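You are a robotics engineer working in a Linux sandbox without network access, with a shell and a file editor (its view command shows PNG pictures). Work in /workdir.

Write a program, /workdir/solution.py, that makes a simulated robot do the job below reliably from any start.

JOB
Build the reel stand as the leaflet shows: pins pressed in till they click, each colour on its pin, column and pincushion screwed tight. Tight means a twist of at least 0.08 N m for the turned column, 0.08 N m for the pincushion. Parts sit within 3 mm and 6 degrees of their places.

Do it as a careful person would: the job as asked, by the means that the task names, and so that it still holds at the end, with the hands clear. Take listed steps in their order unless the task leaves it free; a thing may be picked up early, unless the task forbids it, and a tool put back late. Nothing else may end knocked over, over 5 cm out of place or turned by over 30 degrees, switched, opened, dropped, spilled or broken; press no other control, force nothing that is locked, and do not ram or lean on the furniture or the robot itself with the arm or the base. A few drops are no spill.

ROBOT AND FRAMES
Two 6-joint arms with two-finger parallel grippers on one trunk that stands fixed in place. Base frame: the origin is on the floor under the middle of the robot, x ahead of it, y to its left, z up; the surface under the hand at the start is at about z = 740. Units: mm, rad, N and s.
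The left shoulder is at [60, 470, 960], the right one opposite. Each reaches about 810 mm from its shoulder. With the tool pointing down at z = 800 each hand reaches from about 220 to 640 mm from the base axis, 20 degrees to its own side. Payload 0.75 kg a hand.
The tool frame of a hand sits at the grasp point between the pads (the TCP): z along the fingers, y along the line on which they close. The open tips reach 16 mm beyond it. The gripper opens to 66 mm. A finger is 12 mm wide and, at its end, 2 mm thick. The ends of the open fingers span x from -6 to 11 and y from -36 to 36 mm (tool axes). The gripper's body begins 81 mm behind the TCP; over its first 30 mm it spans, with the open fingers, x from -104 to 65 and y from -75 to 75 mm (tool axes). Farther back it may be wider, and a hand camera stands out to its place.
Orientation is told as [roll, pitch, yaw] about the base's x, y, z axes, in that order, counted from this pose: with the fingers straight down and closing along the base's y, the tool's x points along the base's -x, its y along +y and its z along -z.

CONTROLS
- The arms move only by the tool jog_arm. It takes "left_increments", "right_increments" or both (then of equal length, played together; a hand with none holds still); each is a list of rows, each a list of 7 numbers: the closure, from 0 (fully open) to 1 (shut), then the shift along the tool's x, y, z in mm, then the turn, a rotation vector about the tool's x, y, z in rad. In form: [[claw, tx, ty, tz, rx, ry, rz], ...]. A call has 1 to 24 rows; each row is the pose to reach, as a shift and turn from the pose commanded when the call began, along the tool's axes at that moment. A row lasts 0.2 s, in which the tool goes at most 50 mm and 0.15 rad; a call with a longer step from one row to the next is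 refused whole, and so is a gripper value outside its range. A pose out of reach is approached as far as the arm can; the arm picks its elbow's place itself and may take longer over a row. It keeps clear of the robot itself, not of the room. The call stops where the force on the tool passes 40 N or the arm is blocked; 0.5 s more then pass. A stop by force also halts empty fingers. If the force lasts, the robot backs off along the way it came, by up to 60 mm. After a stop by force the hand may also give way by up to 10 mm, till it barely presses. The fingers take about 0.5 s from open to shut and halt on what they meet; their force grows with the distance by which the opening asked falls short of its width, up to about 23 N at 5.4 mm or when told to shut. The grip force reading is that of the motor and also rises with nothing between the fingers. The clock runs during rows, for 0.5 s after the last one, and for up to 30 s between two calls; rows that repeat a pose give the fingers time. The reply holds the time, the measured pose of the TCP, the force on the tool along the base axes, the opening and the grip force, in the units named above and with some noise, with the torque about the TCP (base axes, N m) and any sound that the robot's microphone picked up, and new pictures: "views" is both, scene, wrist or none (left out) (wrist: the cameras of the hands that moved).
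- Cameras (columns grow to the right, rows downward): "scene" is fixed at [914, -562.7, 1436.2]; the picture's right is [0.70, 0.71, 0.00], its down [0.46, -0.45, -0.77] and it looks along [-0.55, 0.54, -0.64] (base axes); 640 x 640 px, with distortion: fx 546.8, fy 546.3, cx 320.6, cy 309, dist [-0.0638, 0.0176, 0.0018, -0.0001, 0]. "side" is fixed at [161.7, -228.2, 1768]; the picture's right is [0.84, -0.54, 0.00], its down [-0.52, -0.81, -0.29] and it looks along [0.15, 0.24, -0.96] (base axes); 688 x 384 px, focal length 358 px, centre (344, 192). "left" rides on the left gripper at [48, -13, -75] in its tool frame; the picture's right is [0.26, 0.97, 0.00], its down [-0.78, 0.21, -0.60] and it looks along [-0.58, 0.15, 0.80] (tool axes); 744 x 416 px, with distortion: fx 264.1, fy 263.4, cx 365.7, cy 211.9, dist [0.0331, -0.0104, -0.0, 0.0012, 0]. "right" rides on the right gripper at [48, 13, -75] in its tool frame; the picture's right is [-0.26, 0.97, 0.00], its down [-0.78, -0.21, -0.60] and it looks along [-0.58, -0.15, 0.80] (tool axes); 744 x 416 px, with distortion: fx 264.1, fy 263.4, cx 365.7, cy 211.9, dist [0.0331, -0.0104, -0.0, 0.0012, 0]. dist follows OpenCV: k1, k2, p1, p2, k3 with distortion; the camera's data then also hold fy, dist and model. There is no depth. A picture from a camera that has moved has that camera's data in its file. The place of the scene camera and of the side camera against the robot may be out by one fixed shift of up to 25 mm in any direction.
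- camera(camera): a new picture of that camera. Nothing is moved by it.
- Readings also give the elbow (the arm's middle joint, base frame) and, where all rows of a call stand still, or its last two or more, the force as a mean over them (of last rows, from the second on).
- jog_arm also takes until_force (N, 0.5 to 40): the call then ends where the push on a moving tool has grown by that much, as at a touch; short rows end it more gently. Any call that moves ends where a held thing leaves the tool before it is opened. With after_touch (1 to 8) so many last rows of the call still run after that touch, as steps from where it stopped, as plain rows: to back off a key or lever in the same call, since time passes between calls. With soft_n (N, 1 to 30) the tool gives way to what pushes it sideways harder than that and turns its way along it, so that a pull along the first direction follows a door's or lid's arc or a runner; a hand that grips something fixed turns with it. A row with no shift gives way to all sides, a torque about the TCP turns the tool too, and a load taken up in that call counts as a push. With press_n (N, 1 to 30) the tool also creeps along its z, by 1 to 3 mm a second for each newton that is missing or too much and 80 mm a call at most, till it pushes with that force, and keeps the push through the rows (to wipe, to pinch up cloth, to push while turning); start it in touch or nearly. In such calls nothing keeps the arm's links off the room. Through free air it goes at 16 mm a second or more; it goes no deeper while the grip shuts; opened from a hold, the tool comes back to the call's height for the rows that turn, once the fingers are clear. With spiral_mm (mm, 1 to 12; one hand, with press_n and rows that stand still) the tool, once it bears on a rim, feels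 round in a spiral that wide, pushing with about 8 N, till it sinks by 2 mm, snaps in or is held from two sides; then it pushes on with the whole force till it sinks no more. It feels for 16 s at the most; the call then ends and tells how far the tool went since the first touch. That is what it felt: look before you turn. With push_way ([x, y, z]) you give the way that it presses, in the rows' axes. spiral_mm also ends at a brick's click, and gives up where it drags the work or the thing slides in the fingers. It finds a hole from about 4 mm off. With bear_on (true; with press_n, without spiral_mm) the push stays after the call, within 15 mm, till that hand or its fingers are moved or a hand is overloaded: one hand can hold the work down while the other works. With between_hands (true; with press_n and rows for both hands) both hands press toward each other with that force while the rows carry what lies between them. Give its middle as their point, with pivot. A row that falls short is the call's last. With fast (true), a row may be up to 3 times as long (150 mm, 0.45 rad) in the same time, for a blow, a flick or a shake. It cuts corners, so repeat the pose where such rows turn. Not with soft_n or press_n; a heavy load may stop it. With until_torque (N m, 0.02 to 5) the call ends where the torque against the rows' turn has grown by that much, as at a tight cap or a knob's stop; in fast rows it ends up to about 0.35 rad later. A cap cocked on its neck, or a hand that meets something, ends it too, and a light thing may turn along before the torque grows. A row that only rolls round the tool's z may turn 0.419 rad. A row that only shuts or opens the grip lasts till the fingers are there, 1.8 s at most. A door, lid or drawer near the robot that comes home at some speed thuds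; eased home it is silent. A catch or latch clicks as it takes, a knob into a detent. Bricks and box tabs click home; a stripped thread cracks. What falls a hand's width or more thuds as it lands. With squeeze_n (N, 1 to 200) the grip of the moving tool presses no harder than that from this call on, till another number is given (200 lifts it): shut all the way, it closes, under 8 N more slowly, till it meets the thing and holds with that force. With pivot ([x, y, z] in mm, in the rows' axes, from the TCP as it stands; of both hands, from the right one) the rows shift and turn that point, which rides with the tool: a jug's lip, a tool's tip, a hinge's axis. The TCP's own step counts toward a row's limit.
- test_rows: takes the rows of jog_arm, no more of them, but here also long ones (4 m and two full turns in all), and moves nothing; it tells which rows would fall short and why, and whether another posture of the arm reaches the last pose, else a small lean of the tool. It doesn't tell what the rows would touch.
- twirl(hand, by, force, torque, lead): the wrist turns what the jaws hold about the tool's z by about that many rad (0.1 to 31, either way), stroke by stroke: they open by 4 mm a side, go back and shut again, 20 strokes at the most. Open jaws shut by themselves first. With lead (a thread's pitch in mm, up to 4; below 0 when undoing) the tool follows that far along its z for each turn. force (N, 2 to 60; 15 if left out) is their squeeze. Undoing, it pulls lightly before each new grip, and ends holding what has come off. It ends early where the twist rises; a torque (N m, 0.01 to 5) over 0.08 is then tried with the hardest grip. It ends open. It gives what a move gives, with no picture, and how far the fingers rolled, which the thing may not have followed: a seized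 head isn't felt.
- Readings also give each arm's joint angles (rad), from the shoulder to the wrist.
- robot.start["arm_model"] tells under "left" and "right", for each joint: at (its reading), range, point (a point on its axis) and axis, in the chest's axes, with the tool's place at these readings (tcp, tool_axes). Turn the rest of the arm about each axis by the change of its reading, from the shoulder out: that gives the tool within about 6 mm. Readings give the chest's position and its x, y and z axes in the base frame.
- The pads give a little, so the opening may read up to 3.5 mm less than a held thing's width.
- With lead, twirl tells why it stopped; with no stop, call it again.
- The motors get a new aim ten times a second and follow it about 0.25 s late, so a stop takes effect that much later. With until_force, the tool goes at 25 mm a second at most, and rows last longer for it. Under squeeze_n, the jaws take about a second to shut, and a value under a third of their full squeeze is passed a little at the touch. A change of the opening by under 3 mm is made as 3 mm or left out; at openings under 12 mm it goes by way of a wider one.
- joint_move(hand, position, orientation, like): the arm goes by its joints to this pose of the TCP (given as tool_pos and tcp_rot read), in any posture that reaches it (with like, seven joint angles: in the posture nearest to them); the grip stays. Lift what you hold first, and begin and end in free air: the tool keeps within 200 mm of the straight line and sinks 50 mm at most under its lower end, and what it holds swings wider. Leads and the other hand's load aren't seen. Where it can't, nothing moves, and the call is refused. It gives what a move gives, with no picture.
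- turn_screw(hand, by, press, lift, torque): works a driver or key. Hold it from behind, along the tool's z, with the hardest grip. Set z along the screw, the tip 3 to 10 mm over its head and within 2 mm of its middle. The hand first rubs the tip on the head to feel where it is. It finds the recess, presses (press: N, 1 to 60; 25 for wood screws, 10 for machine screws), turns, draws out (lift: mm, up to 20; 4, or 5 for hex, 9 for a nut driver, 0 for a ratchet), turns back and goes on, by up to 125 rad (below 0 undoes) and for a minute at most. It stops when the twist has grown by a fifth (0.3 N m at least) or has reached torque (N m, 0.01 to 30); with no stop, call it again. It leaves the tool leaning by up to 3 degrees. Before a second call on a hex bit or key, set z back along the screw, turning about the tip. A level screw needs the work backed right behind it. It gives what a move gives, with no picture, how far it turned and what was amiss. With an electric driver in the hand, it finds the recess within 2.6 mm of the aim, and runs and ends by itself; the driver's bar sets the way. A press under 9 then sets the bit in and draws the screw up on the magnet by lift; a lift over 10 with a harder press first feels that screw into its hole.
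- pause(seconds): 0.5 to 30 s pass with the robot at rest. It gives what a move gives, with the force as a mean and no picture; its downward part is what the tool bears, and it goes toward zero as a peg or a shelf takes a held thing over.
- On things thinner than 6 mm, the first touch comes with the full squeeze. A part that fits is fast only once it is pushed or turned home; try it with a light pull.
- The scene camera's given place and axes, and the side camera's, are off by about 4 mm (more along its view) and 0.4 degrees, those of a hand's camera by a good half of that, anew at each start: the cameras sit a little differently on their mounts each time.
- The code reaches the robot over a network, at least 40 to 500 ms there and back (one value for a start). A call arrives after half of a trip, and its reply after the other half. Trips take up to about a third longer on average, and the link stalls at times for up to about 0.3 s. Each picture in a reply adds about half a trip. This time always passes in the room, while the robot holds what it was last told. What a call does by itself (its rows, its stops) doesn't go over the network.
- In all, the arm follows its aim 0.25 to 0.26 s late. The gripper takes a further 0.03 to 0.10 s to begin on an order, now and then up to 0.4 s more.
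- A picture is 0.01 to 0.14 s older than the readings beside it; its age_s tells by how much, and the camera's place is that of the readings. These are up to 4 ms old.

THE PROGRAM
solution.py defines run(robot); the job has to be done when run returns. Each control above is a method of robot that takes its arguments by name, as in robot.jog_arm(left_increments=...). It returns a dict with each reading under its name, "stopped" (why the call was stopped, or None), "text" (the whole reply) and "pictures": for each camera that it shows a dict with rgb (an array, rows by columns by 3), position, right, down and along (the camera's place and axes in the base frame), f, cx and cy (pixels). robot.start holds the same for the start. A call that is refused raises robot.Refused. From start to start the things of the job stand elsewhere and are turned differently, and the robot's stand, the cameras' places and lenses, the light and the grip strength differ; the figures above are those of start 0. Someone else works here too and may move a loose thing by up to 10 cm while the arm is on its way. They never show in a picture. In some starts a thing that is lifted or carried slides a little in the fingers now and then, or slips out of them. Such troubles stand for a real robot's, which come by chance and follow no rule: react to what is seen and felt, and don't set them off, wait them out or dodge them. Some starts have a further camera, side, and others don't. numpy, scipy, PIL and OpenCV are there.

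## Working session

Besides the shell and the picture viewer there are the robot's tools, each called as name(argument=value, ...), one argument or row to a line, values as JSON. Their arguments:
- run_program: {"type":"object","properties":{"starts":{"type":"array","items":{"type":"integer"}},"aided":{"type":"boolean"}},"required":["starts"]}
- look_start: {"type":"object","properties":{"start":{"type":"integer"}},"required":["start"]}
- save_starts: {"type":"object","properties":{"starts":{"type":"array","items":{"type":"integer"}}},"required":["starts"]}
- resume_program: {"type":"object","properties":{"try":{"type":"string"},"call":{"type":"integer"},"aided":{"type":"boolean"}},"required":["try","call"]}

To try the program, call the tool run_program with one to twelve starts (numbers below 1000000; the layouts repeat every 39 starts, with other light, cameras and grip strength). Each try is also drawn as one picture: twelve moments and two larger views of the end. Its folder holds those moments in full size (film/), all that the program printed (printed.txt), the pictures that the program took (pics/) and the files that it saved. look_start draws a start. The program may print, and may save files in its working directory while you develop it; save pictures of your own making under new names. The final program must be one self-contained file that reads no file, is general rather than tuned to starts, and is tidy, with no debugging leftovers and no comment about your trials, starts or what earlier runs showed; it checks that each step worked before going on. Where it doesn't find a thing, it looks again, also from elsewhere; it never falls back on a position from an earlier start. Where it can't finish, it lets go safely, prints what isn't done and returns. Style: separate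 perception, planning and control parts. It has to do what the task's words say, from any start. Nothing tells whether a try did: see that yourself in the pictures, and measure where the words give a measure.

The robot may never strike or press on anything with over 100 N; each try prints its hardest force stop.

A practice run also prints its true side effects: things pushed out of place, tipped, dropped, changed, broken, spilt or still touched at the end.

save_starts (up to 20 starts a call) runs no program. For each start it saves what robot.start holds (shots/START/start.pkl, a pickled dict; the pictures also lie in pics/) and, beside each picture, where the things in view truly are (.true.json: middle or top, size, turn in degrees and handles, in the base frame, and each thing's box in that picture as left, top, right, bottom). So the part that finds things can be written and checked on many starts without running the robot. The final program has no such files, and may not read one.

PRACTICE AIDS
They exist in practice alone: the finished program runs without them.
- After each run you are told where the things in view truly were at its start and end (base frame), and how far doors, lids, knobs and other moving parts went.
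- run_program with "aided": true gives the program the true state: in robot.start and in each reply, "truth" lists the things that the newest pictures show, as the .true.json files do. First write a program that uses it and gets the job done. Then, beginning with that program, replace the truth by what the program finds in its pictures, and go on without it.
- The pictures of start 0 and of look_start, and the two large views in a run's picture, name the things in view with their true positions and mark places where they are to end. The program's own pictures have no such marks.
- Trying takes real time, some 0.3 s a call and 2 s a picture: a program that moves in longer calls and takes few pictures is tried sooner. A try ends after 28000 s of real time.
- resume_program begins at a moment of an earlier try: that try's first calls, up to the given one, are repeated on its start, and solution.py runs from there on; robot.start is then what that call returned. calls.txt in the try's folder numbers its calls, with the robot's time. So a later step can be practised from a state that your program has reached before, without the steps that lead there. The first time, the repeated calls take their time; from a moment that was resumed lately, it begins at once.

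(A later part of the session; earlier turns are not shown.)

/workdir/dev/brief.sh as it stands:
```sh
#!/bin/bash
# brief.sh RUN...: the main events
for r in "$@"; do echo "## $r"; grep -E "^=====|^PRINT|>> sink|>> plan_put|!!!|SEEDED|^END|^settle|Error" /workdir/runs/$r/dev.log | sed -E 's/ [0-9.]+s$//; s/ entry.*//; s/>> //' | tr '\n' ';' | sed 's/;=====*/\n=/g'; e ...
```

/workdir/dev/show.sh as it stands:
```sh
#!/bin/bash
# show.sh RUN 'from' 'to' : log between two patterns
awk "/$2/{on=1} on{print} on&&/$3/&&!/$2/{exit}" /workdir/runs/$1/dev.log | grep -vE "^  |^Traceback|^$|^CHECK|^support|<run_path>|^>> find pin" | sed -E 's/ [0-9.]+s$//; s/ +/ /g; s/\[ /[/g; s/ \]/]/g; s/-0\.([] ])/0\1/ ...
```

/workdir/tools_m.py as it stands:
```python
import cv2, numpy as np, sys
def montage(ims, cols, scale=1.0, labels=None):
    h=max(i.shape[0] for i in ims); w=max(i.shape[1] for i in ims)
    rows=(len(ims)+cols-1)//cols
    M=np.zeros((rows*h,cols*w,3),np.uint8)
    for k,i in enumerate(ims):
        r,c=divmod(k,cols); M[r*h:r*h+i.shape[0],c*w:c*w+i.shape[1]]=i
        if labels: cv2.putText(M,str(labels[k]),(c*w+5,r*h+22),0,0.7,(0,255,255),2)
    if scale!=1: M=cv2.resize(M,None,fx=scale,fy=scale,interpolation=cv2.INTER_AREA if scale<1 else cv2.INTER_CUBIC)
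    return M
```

```bash
cd /workdir && dev/brief.sh 017_start2 017_start23 017_start42 017_start47 017_start51 017_start56 017_start59 017_start65 | cut -c1-900
```

```text
## 017_start2
SEEDED thimble (array([-184.,  -58.,   11.]), 0, 88.0)
= pin for the blue reel t40 cpu22;plan_put cost 0.2 pitch 18 arc 0;sink pin 1 miss[1.24 0.06 9.31];sink pin 1 miss[0.84 0.23 1.68];PRINT pin for the blue reel: pin 1 did not click;#60 jog_arm !!! None snap
= pin for the green reel t168 cpu26;plan_put cost 0.6 pitch 33 arc 0;sink pin 2 miss[0.74 0.59 1.37];#88 jog_arm !!! None snap
= pin for the yellow reel t236 cpu31;plan_put cost 0.5 pitch 28 arc 0;sink pin 3 miss[ 0.25 -0.1  -0.29];plan_put cost 0.6 pitch 32 arc 0;sink pin 3 miss[ 1.57  0.87 10.08];sink pin 3 miss[0.6  0.66 9.24];sink pin 3 miss[0.89 0.01 9.05];sink pin 3 miss[ 1.84  0.76 10.19];sink pin 3 miss[ 0.61 -0.18  9.05];sink pin 3 miss[0.54 0.61 9.75];sink pin 3 miss[1.77 0.14 9.78];sink pin 3 miss[ 1.48  0.2  10.06];PRINT pin for the yellow reel: the pin 3 does not go in;plan_put cost 0.7 pitch 35 arc 0;plan_put cost 0.7 pitch 35 arc 0;sink pin 3 miss[1.16 0.22 8.71];sink pin 3 miss[0.93 1.98 9.87];sink pin 3 miss[2.04 1.62 9.5 ];sink pin 3 miss[0.2  0.62 1.2 ];#220 jog_arm !!! None snap
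= pin for the red reel t551 cpu43;plan_put cost inf pitch 43 arc 0;PRINT pin for the red reel: the pin 4 cannot be put there as it is held;plan_put cost 1.2 pitch 43 arc 0;plan_put cost 1.2 pitch 43 arc 0;sink pin 4 miss[-0.1  -0.34  0.18];plan_put cost inf pitch 44 arc 0;PRINT pin for the red reel: the pin 4 cannot be put there as it is held;plan_put cost 1.5 pitch 44 arc 0;plan_put cost 1.5 pitch 44 arc 0;sink pin 4 miss[ 0.14 -0.03  0.62];plan_put cost inf pitch 44 arc 0;PRINT pin for the red reel: the pin 4 cannot be put there as it is held;plan_put cost 1.2 pitch 44 arc 0;plan_put cost 1.2 pitch 44 arc 0;sink pin 4 miss[-0.69 -0.58  0.15];PRINT GIVEN UP pin for the red reel did not work out
= column t707 cpu49;settle column 0.64;plan_put cost 0.8 pitch 5 arc 240;sink column miss[-0.01 -1.   13.13];sink column miss[ 1.13 -0.44 13.23];sink column miss[-0.02  0.6  13.24];sink column miss[-0.7  -0.65 13.31];sink column miss[-0.14  1.6  13.57];sink column miss[-1.81  0.35 13.35];sink column miss[ 1.03 -0.15 13.67];sink column miss[ 1.58 -1.11  5.21]
= green reel t1026 cpu57;settle green reel 0.81;plan_put cost 0.5 pitch 30 arc 0;#413 jog_arm !!! None pop;sink green reel miss[ 0.51 -1.08  1.45]
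= blue reel t1090 cpu61;settle blue reel 0.73;plan_put cost 0.0 pitch 5 arc 0;sink blue reel miss[0.35 0.51 2.65];settle blue reel 0.72;plan_put cost 0.1 pitch 10 arc 0;#449 jog_arm !!! None pop;#452 jog_arm !!! None snap;PRINT blue reel: the blue reel cannot be brought over its place;plan_put cost 0.2 pitch 15 arc 0;plan_put cost 0.2 pitch 15 arc 0;sink blue reel miss[-1.05  0.08  2.8 ];settle blue reel 0.73;    if s.last['time'] > globals().get('TIME_CAP', 3000) or os.path.exists('/workdir/STOP'): raise TimeoutError('cap');TimeoutError: cap;END cpu 67.810115046 t 1200.7;
## 017_start23
SEEDED thimble (array([ -66., -158.,   11.]), 0, 180.0)
= pin for the blue reel t37 cpu23;plan_put cost 0.1 pitch 14 arc 0;sink pin 2 miss[-0.    0.24  1.82];plan_put cost 0.3 pitch 15 arc 0;sink pin 2 miss[ 1.27 -0.22  2.06];#56 jog_arm !!! None snap
= pin for the green reel t175 cpu30;plan_put cost 0.6 pitch 28 arc 0;sink pin 1 miss[ 0.75 -0.26  0.96];#81 jog_arm !!! None snap
= pin for the yellow reel t237 cpu34;plan_put cost 0.7 pitch 30 arc 0;sink pin 3 miss[-0.36 -0.25  0.5 ];#112 jog_arm !!! None snap
= pin for the red reel t313 cpu38;plan_put cost 0.1 pitch 14 arc 0;sink pin 4 miss[-0.15 -0.34  9.8 ];sink pin 4 miss[0.45 0.49 1.6 ];#146 jog_arm !!! None snap
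= column t399 cpu41;settle column 0.62;plan_put cost 1.9 pitch 19 arc 105;sink column miss[ 0.42 -0.49  4.7 ]
= green reel t652 cpu49;settle green reel 0.80;plan_put cost 0.5 pitch 29 arc 0;#238 jog_arm !!! None pop;#239 jog_arm !!! None snap;#242 jog_arm !!! None pop;sink green reel miss[0.72 0.54 0.64]
= blue reel t708 cpu51;settle blue reel 0.74;plan_put cost 0.0 pitch 5 arc 0;sink blue reel miss[-0.69  0.39 -0.26];settle blue reel 0.76;plan_put cost 0.3 pitch 15 arc 0;#276 jog_arm !!! None pop;sink blue reel miss[ 0.01 -0.3   0.4 ]
= red reel t796 cpu56;settle red reel 0.80;plan_put cost 0.2 pitch 15 arc 0;sink red reel miss[0.7  0.13 0.64]
= yellow reel t854 cpu59;settle yellow reel 0.64;plan_put cost 0.6 pitch 33 arc 0;#315 jog_arm !!! None pop;sink yellow reel miss[0.32 0.46 0.95];END cpu 60.866095589 t 911.7;
## 017_start42
SEEDED thimble (array([-178.,  110.,   11.]), 0, -19.0)
= column t36 cpu20;settle column 0.55;plan_put cost 1.2 pitch 0 arc 240;sink column miss[-0.04 -1.69 13.09];sink column miss[-0.88  0.12 13.36];sink column miss[ 0.38  0.79 14.67];sink column miss[-0.35 -0.46  4.11]
= upper tier t286 cpu25;settle upper tier 0.55;PRINT upper tier: the upper tier lies otherwise than it seemed;settle upper tier 0.55;PRINT upper tier: the upper tier lies otherwise than it seemed;settle upper tier 0.55;PRINT upper tier: the upper tier lies otherwise than it seemed;PRINT GIVEN UP upper tier did not work out;END cpu 31.069075008 t 320.7;
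## 017_start47
SEEDED thimble (array([   6., -181.,   11.]), 0, 20.0)
= column t41 cpu20;settle column 0.71;plan_put cost 2.3 pitch 30 arc 90;sink column miss[-0.36 -0.62  3.88]
= upper tier t339 cpu28;settle upper tier 0.71;#105 jog_arm !!! stopped in row 7 (right hand): the held thing left the tool; the commanded pose is now the measured one None;PRINT upper tier: the right arm was stopped: stopped in row 7 (right hand): the held thing left the tool; the commanded pose is now the measured one;settle upper tier 0.72;plan_put cost 0.5 pitch 26 arc 0;sink upper tier miss[-0.57 -0.2   0.28]
= orange reel t435 cpu34;settle orange reel 0.58;plan_put cost 2.2 pitch 69 arc 0;sink orange reel miss[-0.92 -0.03  0.16]
= pink reel t488 cpu36;settle pink reel 0.77;plan_put cost 0.6 pitch 35 arc 0;sink pink reel miss[-0.15  0.5  -0.16]
= purple reel t538 cpu39;settle purple reel 0.76;plan_put cost 0.2 pitch 14 arc 0;sink purple reel miss[-0.09 -0.16  0.38]
= thimble t585 cpu41;settle thimble 0.39;plan_put cost 1.2 pitch 33 arc 0;sink thimble miss[ 1.57  0.71 15.66];sink thimble miss[-0.16 -0.08 14.37];sink thimble miss[ 0.94 -0.58 14.68];sink thimble miss[-0.86 -0.33 15.79];sink thimble miss[-0.31  1.86 16.71];sink thimble miss[ 0.23 -1.66 14.35];sink thimble miss[-1.97  0.23 16.2 ];sink thimble miss[ 1.26  1.6  16.03];PRINT thimble: the thimble does not go in;plan_put cost inf pitch 41 arc 0;plan_put cost 1.1 pitch 41 arc 0;plan_put cost 1.1 pitch 41 arc 0;sink thimble miss[-0.53  0.05  1.49];settle thimble 0.43;plan_put cost 0.9 pitch 27 arc 0;sink thimble miss[0.34 0.2  2.41]
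= pincushion t776 cpu50;settle pincushion 0.44;plan_put cost 2.2 pitch 30 arc 90;sink pincushion miss[ 0.09 -0.77  9.42];sink pincushion miss[-0.81  1.01  4.83];END cpu 57.78829631 t 1090.4;
## 017_start51
SEEDED column (array([  55., -140.,   61.]), 0, -90.0);SEEDED thimble (array([-174.,  157.,   11.]), 0, -88.0)
= column t39 cpu23;settle column 0.70;plan_put cost 1.4 pitch 10 arc 135;sink column miss[-1.07 -1.48 12.44];sink column miss[ 1.65  0.53 13.99];sink column miss[ 0.04 -0.3   4.19]
= upper tier t316 cpu30;settle upper tier 0.50;PRINT upper tier: the upper tier lies otherwise than it seemed;settle upper tier 0.55;PRINT upper tier: the upper tier lies otherwise than it seemed;settle upper tier 0.53;PRINT upper tier: the upper tier lies otherwise than it seemed;PRINT GIVEN UP upper tier did not work out;END cpu 35.197167361 t 349.4;
## 017_start56
SEEDED thimble (array([ 130., -158.,    3.]), 90, -90.0)
= column t37 cpu20;settle column 0.70;plan_put cost 0.8 pitch 6 arc 240;PRINT column: the column cannot be brought over its place;plan_put cost 0.0 pitch 8 arc 0;plan_put cost 0.0 pitch 8 arc 0;sink column miss[ 0.44 -0.45  3.  ];settle column 0.71;plan_put cost 0.8 pitch 5 arc 240;sink column miss[-0.67 -0.1  13.34];sink column miss[ 0.26 -0.72 13.38];sink column miss[ 1.94  1.83 13.45];sink column miss[ 0.78  0.47 13.69];sink column miss[-0.75  0.78 13.34];sink column miss[-1.06 -2.3  13.52];sink column miss[ 0.62 -1.17 13.36];sink column miss[ 0.46  1.52 13.3 ];PRINT column: the column does not go in;plan_put cost 0.0 pitch 4 arc 0;plan_put cost 0.0 pitch 4 arc 0;sink column miss[ 0.2  -0.06  1.97];settle column 0.70;plan_put cost 0.8 pitch 5 arc 240;sink column miss[ 0.71  0.27 13.03];sink column miss[-0.65 -1.14 13.17];sink column miss[-0.25  1.07 13.01];sink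 column miss[-0.18 -0.08
= upper tier t512 cpu36;settle upper tier 0.74;plan_put cost 0.0 pitch 5 arc 0;sink upper tier miss[-0.39 -0.26  0.37]
= orange reel t568 cpu39;settle orange reel 0.84;plan_put cost 0.1 pitch -1 arc 0;sink orange reel miss[ 0.44 -0.62 -0.61]
= pink reel t607 cpu42;settle pink reel 0.74;plan_put cost 0.0 pitch 5 arc 0;sink pink reel miss[ 0.21  0.74 -0.51]
= purple reel t648 cpu44;settle purple reel 0.78;plan_put cost 0.0 pitch 5 arc 0;sink purple reel miss[ 1.45 -1.45 -0.03]
= thimble t688 cpu46;settle thimble 0.58;PRINT thimble: the thimble lies otherwise than it seemed;settle thimble 0.42;PRINT thimble: the thimble lies otherwise than it seemed;settle thimble 0.47;PRINT thimble: the thimble lies otherwise than it seemed;PRINT GIVEN UP thimble did not work out
= pincushion t741 cpu67;settle pincushion 0.53;plan_put cost 0.8 pitch 2 arc 240;sink pincushion miss[-1.07  1.09  3.73];#341 jog_arm !!! stopped in row 14 (right hand): the held thing left the tool; the commanded pose is now the measured one None;PRINT pincushion: the right arm was stopped: stopped in row 14 (right hand): the held thing left the tool; the commanded pose is now the measured one;#348 jog_arm !!! stopped in row 22 (right hand): the held thing left the tool; the commanded pose is now the measured one None;PRINT pincushion: the right arm was stopped: stopped in row 22 (right hand): the held thing left the tool; the commanded pose is now the measured one;#355 jog_arm !!! stopped in row 14 (right hand): the held thing left the tool; the commanded pose is now the measured one None;PRINT pincushion: the right arm was stopped: stopped in row 14 (right hand): the held thing left t
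## 017_start59
SEEDED thimble (array([  8., 141.,  11.]), 0, -43.0)
= column t38 cpu20;settle column 0.62;plan_put cost 0.8 pitch 5 arc 240;sink column miss[ 0.16 -0.48  4.48]
= upper tier t366 cpu27;settle upper tier 0.55;PRINT upper tier: the upper tier lies otherwise than it seemed;settle upper tier 0.61;PRINT upper tier: the upper tier lies otherwise than it seemed;settle upper tier 0.56;PRINT upper tier: the upper tier lies otherwise than it seemed;PRINT GIVEN UP upper tier did not work out;END cpu 33.162524799 t 409.8;
## 017_start65
SEEDED thimble (array([-195.,  -59.,   11.]), 0, -172.0)
= column t34 cpu20;settle column 0.71;plan_put cost 1.8 pitch 25 arc 105;sink column miss[-0.14 -1.05  3.79]
= upper tier t278 cpu27;settle upper tier 0.57;plan_put cost 0.2 pitch 20 arc 0;sink upper tier miss[-0.73 -0.39  0.05]
= orange reel t323 cpu29;settle orange reel 0.80;plan_put cost 1.7 pitch 20 arc 0;sink orange reel miss[ 0.23 -1.01 -1.09]
= pink reel t365 cpu32;settle pink reel 0.54;plan_put cost 2.2 pitch 68 arc 0;sink pink reel miss[ 2.23  0.35 -0.01]
= purple reel t412 cpu35;settle purple reel 0.77;plan_put cost 0.1 pitch 10 arc 0;sink purple reel miss[ 0.17 -0.72  0.73]
= thimble t453 cpu38;settle thimble 0.34;plan_put cost 0.9 pitch 29 arc 0;sink thimble miss[-0.02  0.14 13.37];sink thimble miss[ 1.47 -0.07 13.51];sink thimble miss[-0.98 -0.47  2.73]
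= pincushion t510 cpu41;settle pincushion 0.39;plan_put cost 2.0 pitch 30 arc 105;sink pincushion miss[-0.96  0.14  4.93];END cpu 47.880538438 t 760.9;
```

```bash
cd /workdir && cat dev/lf2.py; cat dev/common.py; cat runs/017_start56/printed.txt | cut -c1-200; dev/show.sh 017_start56 '== pincushion' 'END' | head -70
```

```text
exec(open('/workdir/dev/replay.py').read())
ims=[]
for run in ['017_start2','017_start23','017_start42','017_start47','017_start51','017_start56']:
    best=None
    for n in sees(run)[:60]:
        try: d=pickle.load(open(f'runs/{run}/see/{n:04d}.pkl','rb'))
        except Exception: continue
        E=pickle.load(open(f'runs/{run}/see/{sees(run)[20]:04d}.pkl','rb'))['poses']['easel'][0]
        c=Calibration.__new__(Calibration); c.__dict__=d['cal']; T=c.tool(d['q'])@c.mount
        loc=carry(inv(T),carry(E,(76,0,126)))
        s=loc[2]/norm(loc)
        if best is None or s>best[0]: best=(s,n,T,E)
    sc,a,_=load_see(run,best[1]); P=Picture(a.reply['pictures'][a.name]); P.T=best[2]
    Y,S=np.meshgrid(np.arange(212,-212,-.8),np.arange(1,0,-1/380))
    pts=carry(best[3],np.stack([152*S,Y,-6+264*S],-1))
    ims.append(np.clip(P.sample(P.project(pts))*1.1,0,255).astype(np.uint8)[...,::-1].copy()); print(run,best[:2])
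cv2.imwrite('v/a.png',montage(ims,3,1))
import os
os.environ['OMP_NUM_THREADS']=os.environ['OPENBLAS_NUM_THREADS']='1'
import sys,pickle,glob,json,time
sys.path.insert(0,'/workdir')
from tools_m import montage
for _f in sorted(glob.glob('/workdir/src/[a-z]_*.py')): exec(compile(open(_f).read(),_f,'exec'))
np.set_printoptions(precision=1,suppress=True,linewidth=170)
def truth(s):
    th={}
    for f in glob.glob(f'/workdir/shots/{s%39}/pics/*.true.json'):
        for t in json.load(open(f))['things']: th[(t['name'],tuple(t['centre']))]=t
    return list(th.values())
def centre(s):
    b=[t for t in truth(s) if 'board' in t['name']][0]['centre'];return np.array([b[0]+45,b[1],746])
RUNS=[('006_start1',1),('006_start4',4),('006_start8',8),('006_start13',13),('007_start3',3),('007_start5',5),('007_start12',12),('007_start22',22),('007_start29',29),('007_start38',38)]
def stream(path):
    out=[]
    with open(path,'rb') as f:
        while True:
            try: out.append(pickle.load(f))
            except EOFError: return out
def readq(r,h):
    side=1 if h=='right' else -1
    return inverse(pose(Rotation.from_euler('xyz',r[h+'_tcp_rot']).as_matrix()@DOWN,np.array(r[h+'_tool_pos'])-(60,-470*side,960)))
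column: the column cannot be brought over its place
column: the column does not go in
thimble: the thimble lies otherwise than it seemed
thimble: the thimble lies otherwise than it seemed
thimble: the thimble lies otherwise than it seemed
GIVEN UP thimble did not work out
pincushion: the right arm was stopped: stopped in row 14 (right hand): the held thing left the tool; the commanded pose is now the measured one
pincushion: the right arm was stopped: stopped in row 22 (right hand): the held thing left the tool; the commanded pose is now the measured one
pincushion: the right arm was stopped: stopped in row 14 (right hand): the held thing left the tool; the commanded pose is now the measured one
GIVEN UP pincushion did not work out
========== pincushion t741 cpu67
>> plan pincushion cost 2.8 right pitch 0 to [0.95 -1.52 129.86]
#273 t749 r err[1.9 1. 2.2] F[-1 -1 1] open61.5
#273 see r q0.93 n410 tool[0 -0.2 -0.6] base[-0.3 -0.7]
settle pincushion 0.53
#273 see r q0.83 n539 tool[0 0 -0.1] base[-0.5 -0.7] | pincushion q0.53 n129 d[-0.1 -0.1 0.2] [0 0 0] z0.3 err[-0.3 -0.3 0.3] tilt 0/0 yaw -0/125
#274 t752 r err[0 0.6 0.2] F[-2 -1 2] open61.5
#274 see r q0.65 n372 tool[-0.1 -0.6 -0.2] base[-0.5 -0.7] | pincushion q0.39 n167 d[-0.1 -0.1 0.2] [-0.1 0 0] z0.5 err[-0.4 -0.3 0.5] tilt 0/0 yaw -0/125
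#275 see r q0.66 n314 tool[0 0 -0.1] base[-0.6 -0.6] | pincushion q0.39 n130 d[-0.3 -0.1 0] [0.3 0.6 0] z0.4 err[-0.2 -0.1 0.4] tilt 1/0 yaw -0/125
#276 t756 r err[0.3 0.1 -1.4] F[0 1 -3] open46.2
#277 t758 r err[-0.9 -2.3 -2.7] F[0 0 -4] open46.2
#277 see r q0.81 n451 tool[-0.5 0.3 -0.1] base[-0.4 -0.6] | pincushion q0.54 n138 d[0.5 0.1 -0.2] [-0.1 1. 0] z39.8 err[0.2 -0.3 0.8] tilt 2/0 yaw -0/125
>> plan_put cost 0.8 pitch 2 arc 240
#278 t763 r err[-1.7 0.8 -1.] F[-3 0 0] open46.2
#278 see r q0.76 n383 tool[-0.7 0.7 1.] base[-0.7 -0.8] | pincushion q0.45 n142 d[-2. -0.1 2.4] [-0.4 1.8 0] z153.0 err[-2.2 1.1 -1.] tilt 2/2 yaw 75/-159
#279 t766 r err[0.2 1. 0.2] F[0 0 1] open46.2
#279 see r q0.76 n383 tool[0.2 0 -0.2] base[-0.7 -0.8] | pincushion q0.47 n142 d[-0.2 0 0.2] [-0.2 -0.1 0] z142.1 err[-2.4 1.9 -1.9] tilt 0/4 yaw 75/-159
#280 t768 r err[-0.3 0.1 -0.8] F[0 0 1] open46.2
>> line_up miss[-0.41 0.04 11.72] offset[0 0]
#281 t770 r err[-0.3 0.1 -1.3] F[1 1 1] open46.2
#282 t771 r err[0.1 0.1 0.4] F[-1 0 1] open46.2
#283 t773 r err[-0.9 1.1 0.5] F[-1 0 4] open46.2
#284 t775 r err[-0.7 1.2 3.2] F[1 0 10] open46.2
>> sink pincushion miss[-1.07 1.09 3.73] entry 9.5
#286 t785 r err[0.6 -0.8 1.8] F[-3 -2 1] open46.2
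#288 t789 r err[-0.6 -1.7 -3.2] F[1 0 -3] open61.2
#290 t799 r err[-0.8 0 -0.9] F[3 2 -1] open61.2
#290 see r q0.74 n383 tool[0.4 -0.3 0] base[-0.6 -1.1] | pincushion q0.40 n129 d[-1.2 1.3 -1.9] [-0.6 -0.6 0] z131.8 err[-1.1 1.4 -2.2] tilt 1/0 yaw -165/-39
#291 t802 r err[0.7 1.4 1.1] F[1 0 2] open61.2
#291 see r q0.68 n417 tool[0 0.1 -0.1] base[-0.7 -0.9] | pincushion q0.33 n181 d[-0.3 0.3 0.5] [-0.4 -0.5 0] z132.3 err[-1.6 1.8 -1.7] tilt 1/0 yaw -165/-39
#294 t814 r err[0.9 -0.5 0.8] F[-1 -1 2] open46.2
#297 t826 r err[-2.6 -2.8 -2.8] F[-5 -3 -1] open61.2
#297 see r q0.68 n395 tool[0.1 0.2 -0.1] base[-0.8 -0.8] | pincushion q0.30 n168 d[-0.1 -0.1 -0.3] [0 -0.1 0] z132.0 err[-1.7 1.6 -2.] tilt 1/0 yaw -165/81
#298 t828 r err[-0.2 0.5 0.2] F[0 1 2] open61.2
#298 see r q0.69 n412 tool[-0.3 -0.1 0.2] base[-0.9 -0.8] | pincushion q0.35 n180 d[0.1 0.2 0] [-0.2 -0.1 0] z132.0 err[-1.6 1.9 -2.] tilt 2/0 yaw -165/81
#301 t840 r err[0.5 -0.4 0.8] F[1 1 5] open46.2
#304 t852 r err[-1. -2.5 -3.3] F[-2 -1 -1] open61.2
#304 see r q0.68 n403 tool[0.1 0.1 0.1] base[-0.9 -0.8] | pincushion q0.32 n174 d[-0.2 -0.2 -0.5] [0 -0.1 0] z131.5 err[-1.8 1.7 -1.5] tilt 2/0 yaw -165/-158
#305 t854 r err[-0.7 -0.2 -1.] F[-1 -1 1] open61.2
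#305 see r q0.69 n407 tool[0 0 0] base[-1. -0.8] | pincushion q0.36 n179 d[0.1 0 -0.2] [-0.1 -0.1 0] z131.3 err[-1.7 1.8 -1.7] tilt 2/0 yaw -165/-158
#308 t866 r err[0.3 -0.7 1.1] F[0 0 4] open46.2
#311 t877 r err[-1.4 -2.9 -2.7] F[-5 -4 -1] open61.2
#311 see r q0.69 n397 tool[0.1 0.2 0] base[-1. -0.9] | pincushion q0.33 n171 d[-0.1 -0.2 -0.4] [0 -0.1 0] z130.9 err[-1.9 1.6 -1.1] tilt 2/0 yaw -165/-38
#312 t880 r err[0.9 0.4 -0.4] F[1 1 1] open61.2
#312 see r q0.69 n411 tool[-0.2 -0.3 0] base[-1. -0.8] | pincushion q0.35 n181 d[0.2 0 -0.1] [-0.2 -0.1 0] z130.9 err[-1.8 1.7 -1.2] tilt 2/0 yaw -165/-38
#315 t892 r err[0.2 -0.6 1.2] F[-3 -1 0] open46.2
#318 t903 r err[-1.7 -3.5 -3.] F[-5 -3 0] open61.2
#318 see r q0.69 n394 tool[0.1 0.1 0.1] base[-1. -0.8] | pincushion q0.33 n167 d[0 -0.2 -0.6] [0 -0.1 0] z130.2 err[-1.9 1.6 -1.8] tilt 2/0 yaw -165/82
#319 t906 r err[0.6 -1.6 -0.1] F[1 1 1] open61.2
#319 see r q0.68 n406 tool[-0.1 0.1 -0.1] base[-1. -1.] | pincushion q0.34 n179 d[0.1 0 -0.1] [-0.1 -0.1 0] z130.1 err[-1.8 1.6 -1.9] tilt 2/0 yaw -165/82
#322 t918 r err[0.3 -0.5 0.9] F[-3 -2 2] open46.5
#325 t929 r err[-1. -2.4 -2.9] F[-5 -4 0] open61.5
#325 see r q0.69 n404 tool[0 0 -0.1] base[-1. -0.9] | pincushion q0.34 n175 d[-0.1 -0.1 -0.5] [0 -0.1 0] z129.7 err[-1.9 1.5 -1.3] tilt 2/0 yaw -165/-157
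#326 t932 r err[-0.2 -0.1 0] F[0 1 1] open61.5
#326 see r q0.70 n411 tool[-0.1 -0.1 -0.1] base[-1.1 -0.9] | pincushion q0.39 n182 d[0.2 0.1 -0.1] [-0.1 -0.1 0] z129.6 err[-1.7 1.7 -1.4] tilt 3/0 yaw -165/-157
#329 t943 r err[0.2 -0.5 1.] F[-2 -1 2] open46.5
#332 t954 r err[-0.6 -1.5 -2.4] F[-4 -2 0] open61.5
#332 see r q0.70 n408 tool[0.1 0.1 0.1] base[-1. -0.9] | pincushion q0.37 n178 d[0 -0.1 -0.5] [0 -0.1 0] z129.1 err[-1.8 1.6 -0.9] tilt 3/0 yaw -165/-37
#335 t966 r err[-0.9 9.2 1.8] F[5 4 2] open45.8
#338 t978 r err[-1.8 -1.8 -2.8] F[-5 -3 -1] open61.8
#338 see r q0.67 n402 tool[0.1 -0.2 -0.1] base[-0.9 -0.8] | pincushion q0.30 n175 d[0.1 0.1 -0.4] [0 0 0] z128.7 err[-1.7 1.6 -1.3] tilt 3/0 yaw -165/156
#339 t980 r err[0 -0.9 0.2] F[0 0 3] open61.8
#339 see r q0.70 n410 tool[-0.2 0.1 -0.1] base[-0.8 -0.8] | pincushion q0.38 n183 d[0.2 0.1 -0.1] [-0.1 -0.1 0] z128.6 err[-1.5 1.8 -1.4] tilt 3/0 yaw -165/156
#341 jog_arm !!! stopped in row 14 (right hand): the held thing left the tool; the commanded pose is now the measured one None
PRINT pincushion: the right arm was stopped: stopped in row 14 (right hand): the held thing left the tool; the commanded pose is now the measured one
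#343 t990 r err[-0.7 -2.9 8.4] F[0 0 -4] open14.0
#345 t996 r err[-2.2 0.2 -2.6] F[-6 -2 -2] open61.0
#345 see r q0.73 n377 tool[0 0.3 0.4] base[-0.5 -0.3] | pincushion q0.38 n127 d[-0.2 0 -1.1] [0.1 -0.1 0] z127.5 err[-1.7 1.7 -2.5] tilt 3/0 yaw -165/161
#346 t999 r err[0.1 1.3 -0.2] F[1 0 2] open61.0
#346 see r q0.65 n392 tool[0.3 -0.3 -0.1] base[-0.7 -0.1] | pincushion q0.34 n183 d[-0.2 0 0.8] [0 -0.2 0] z128.3 err[-2. 1.7 -1.7] tilt 3/0 yaw -165/161
```

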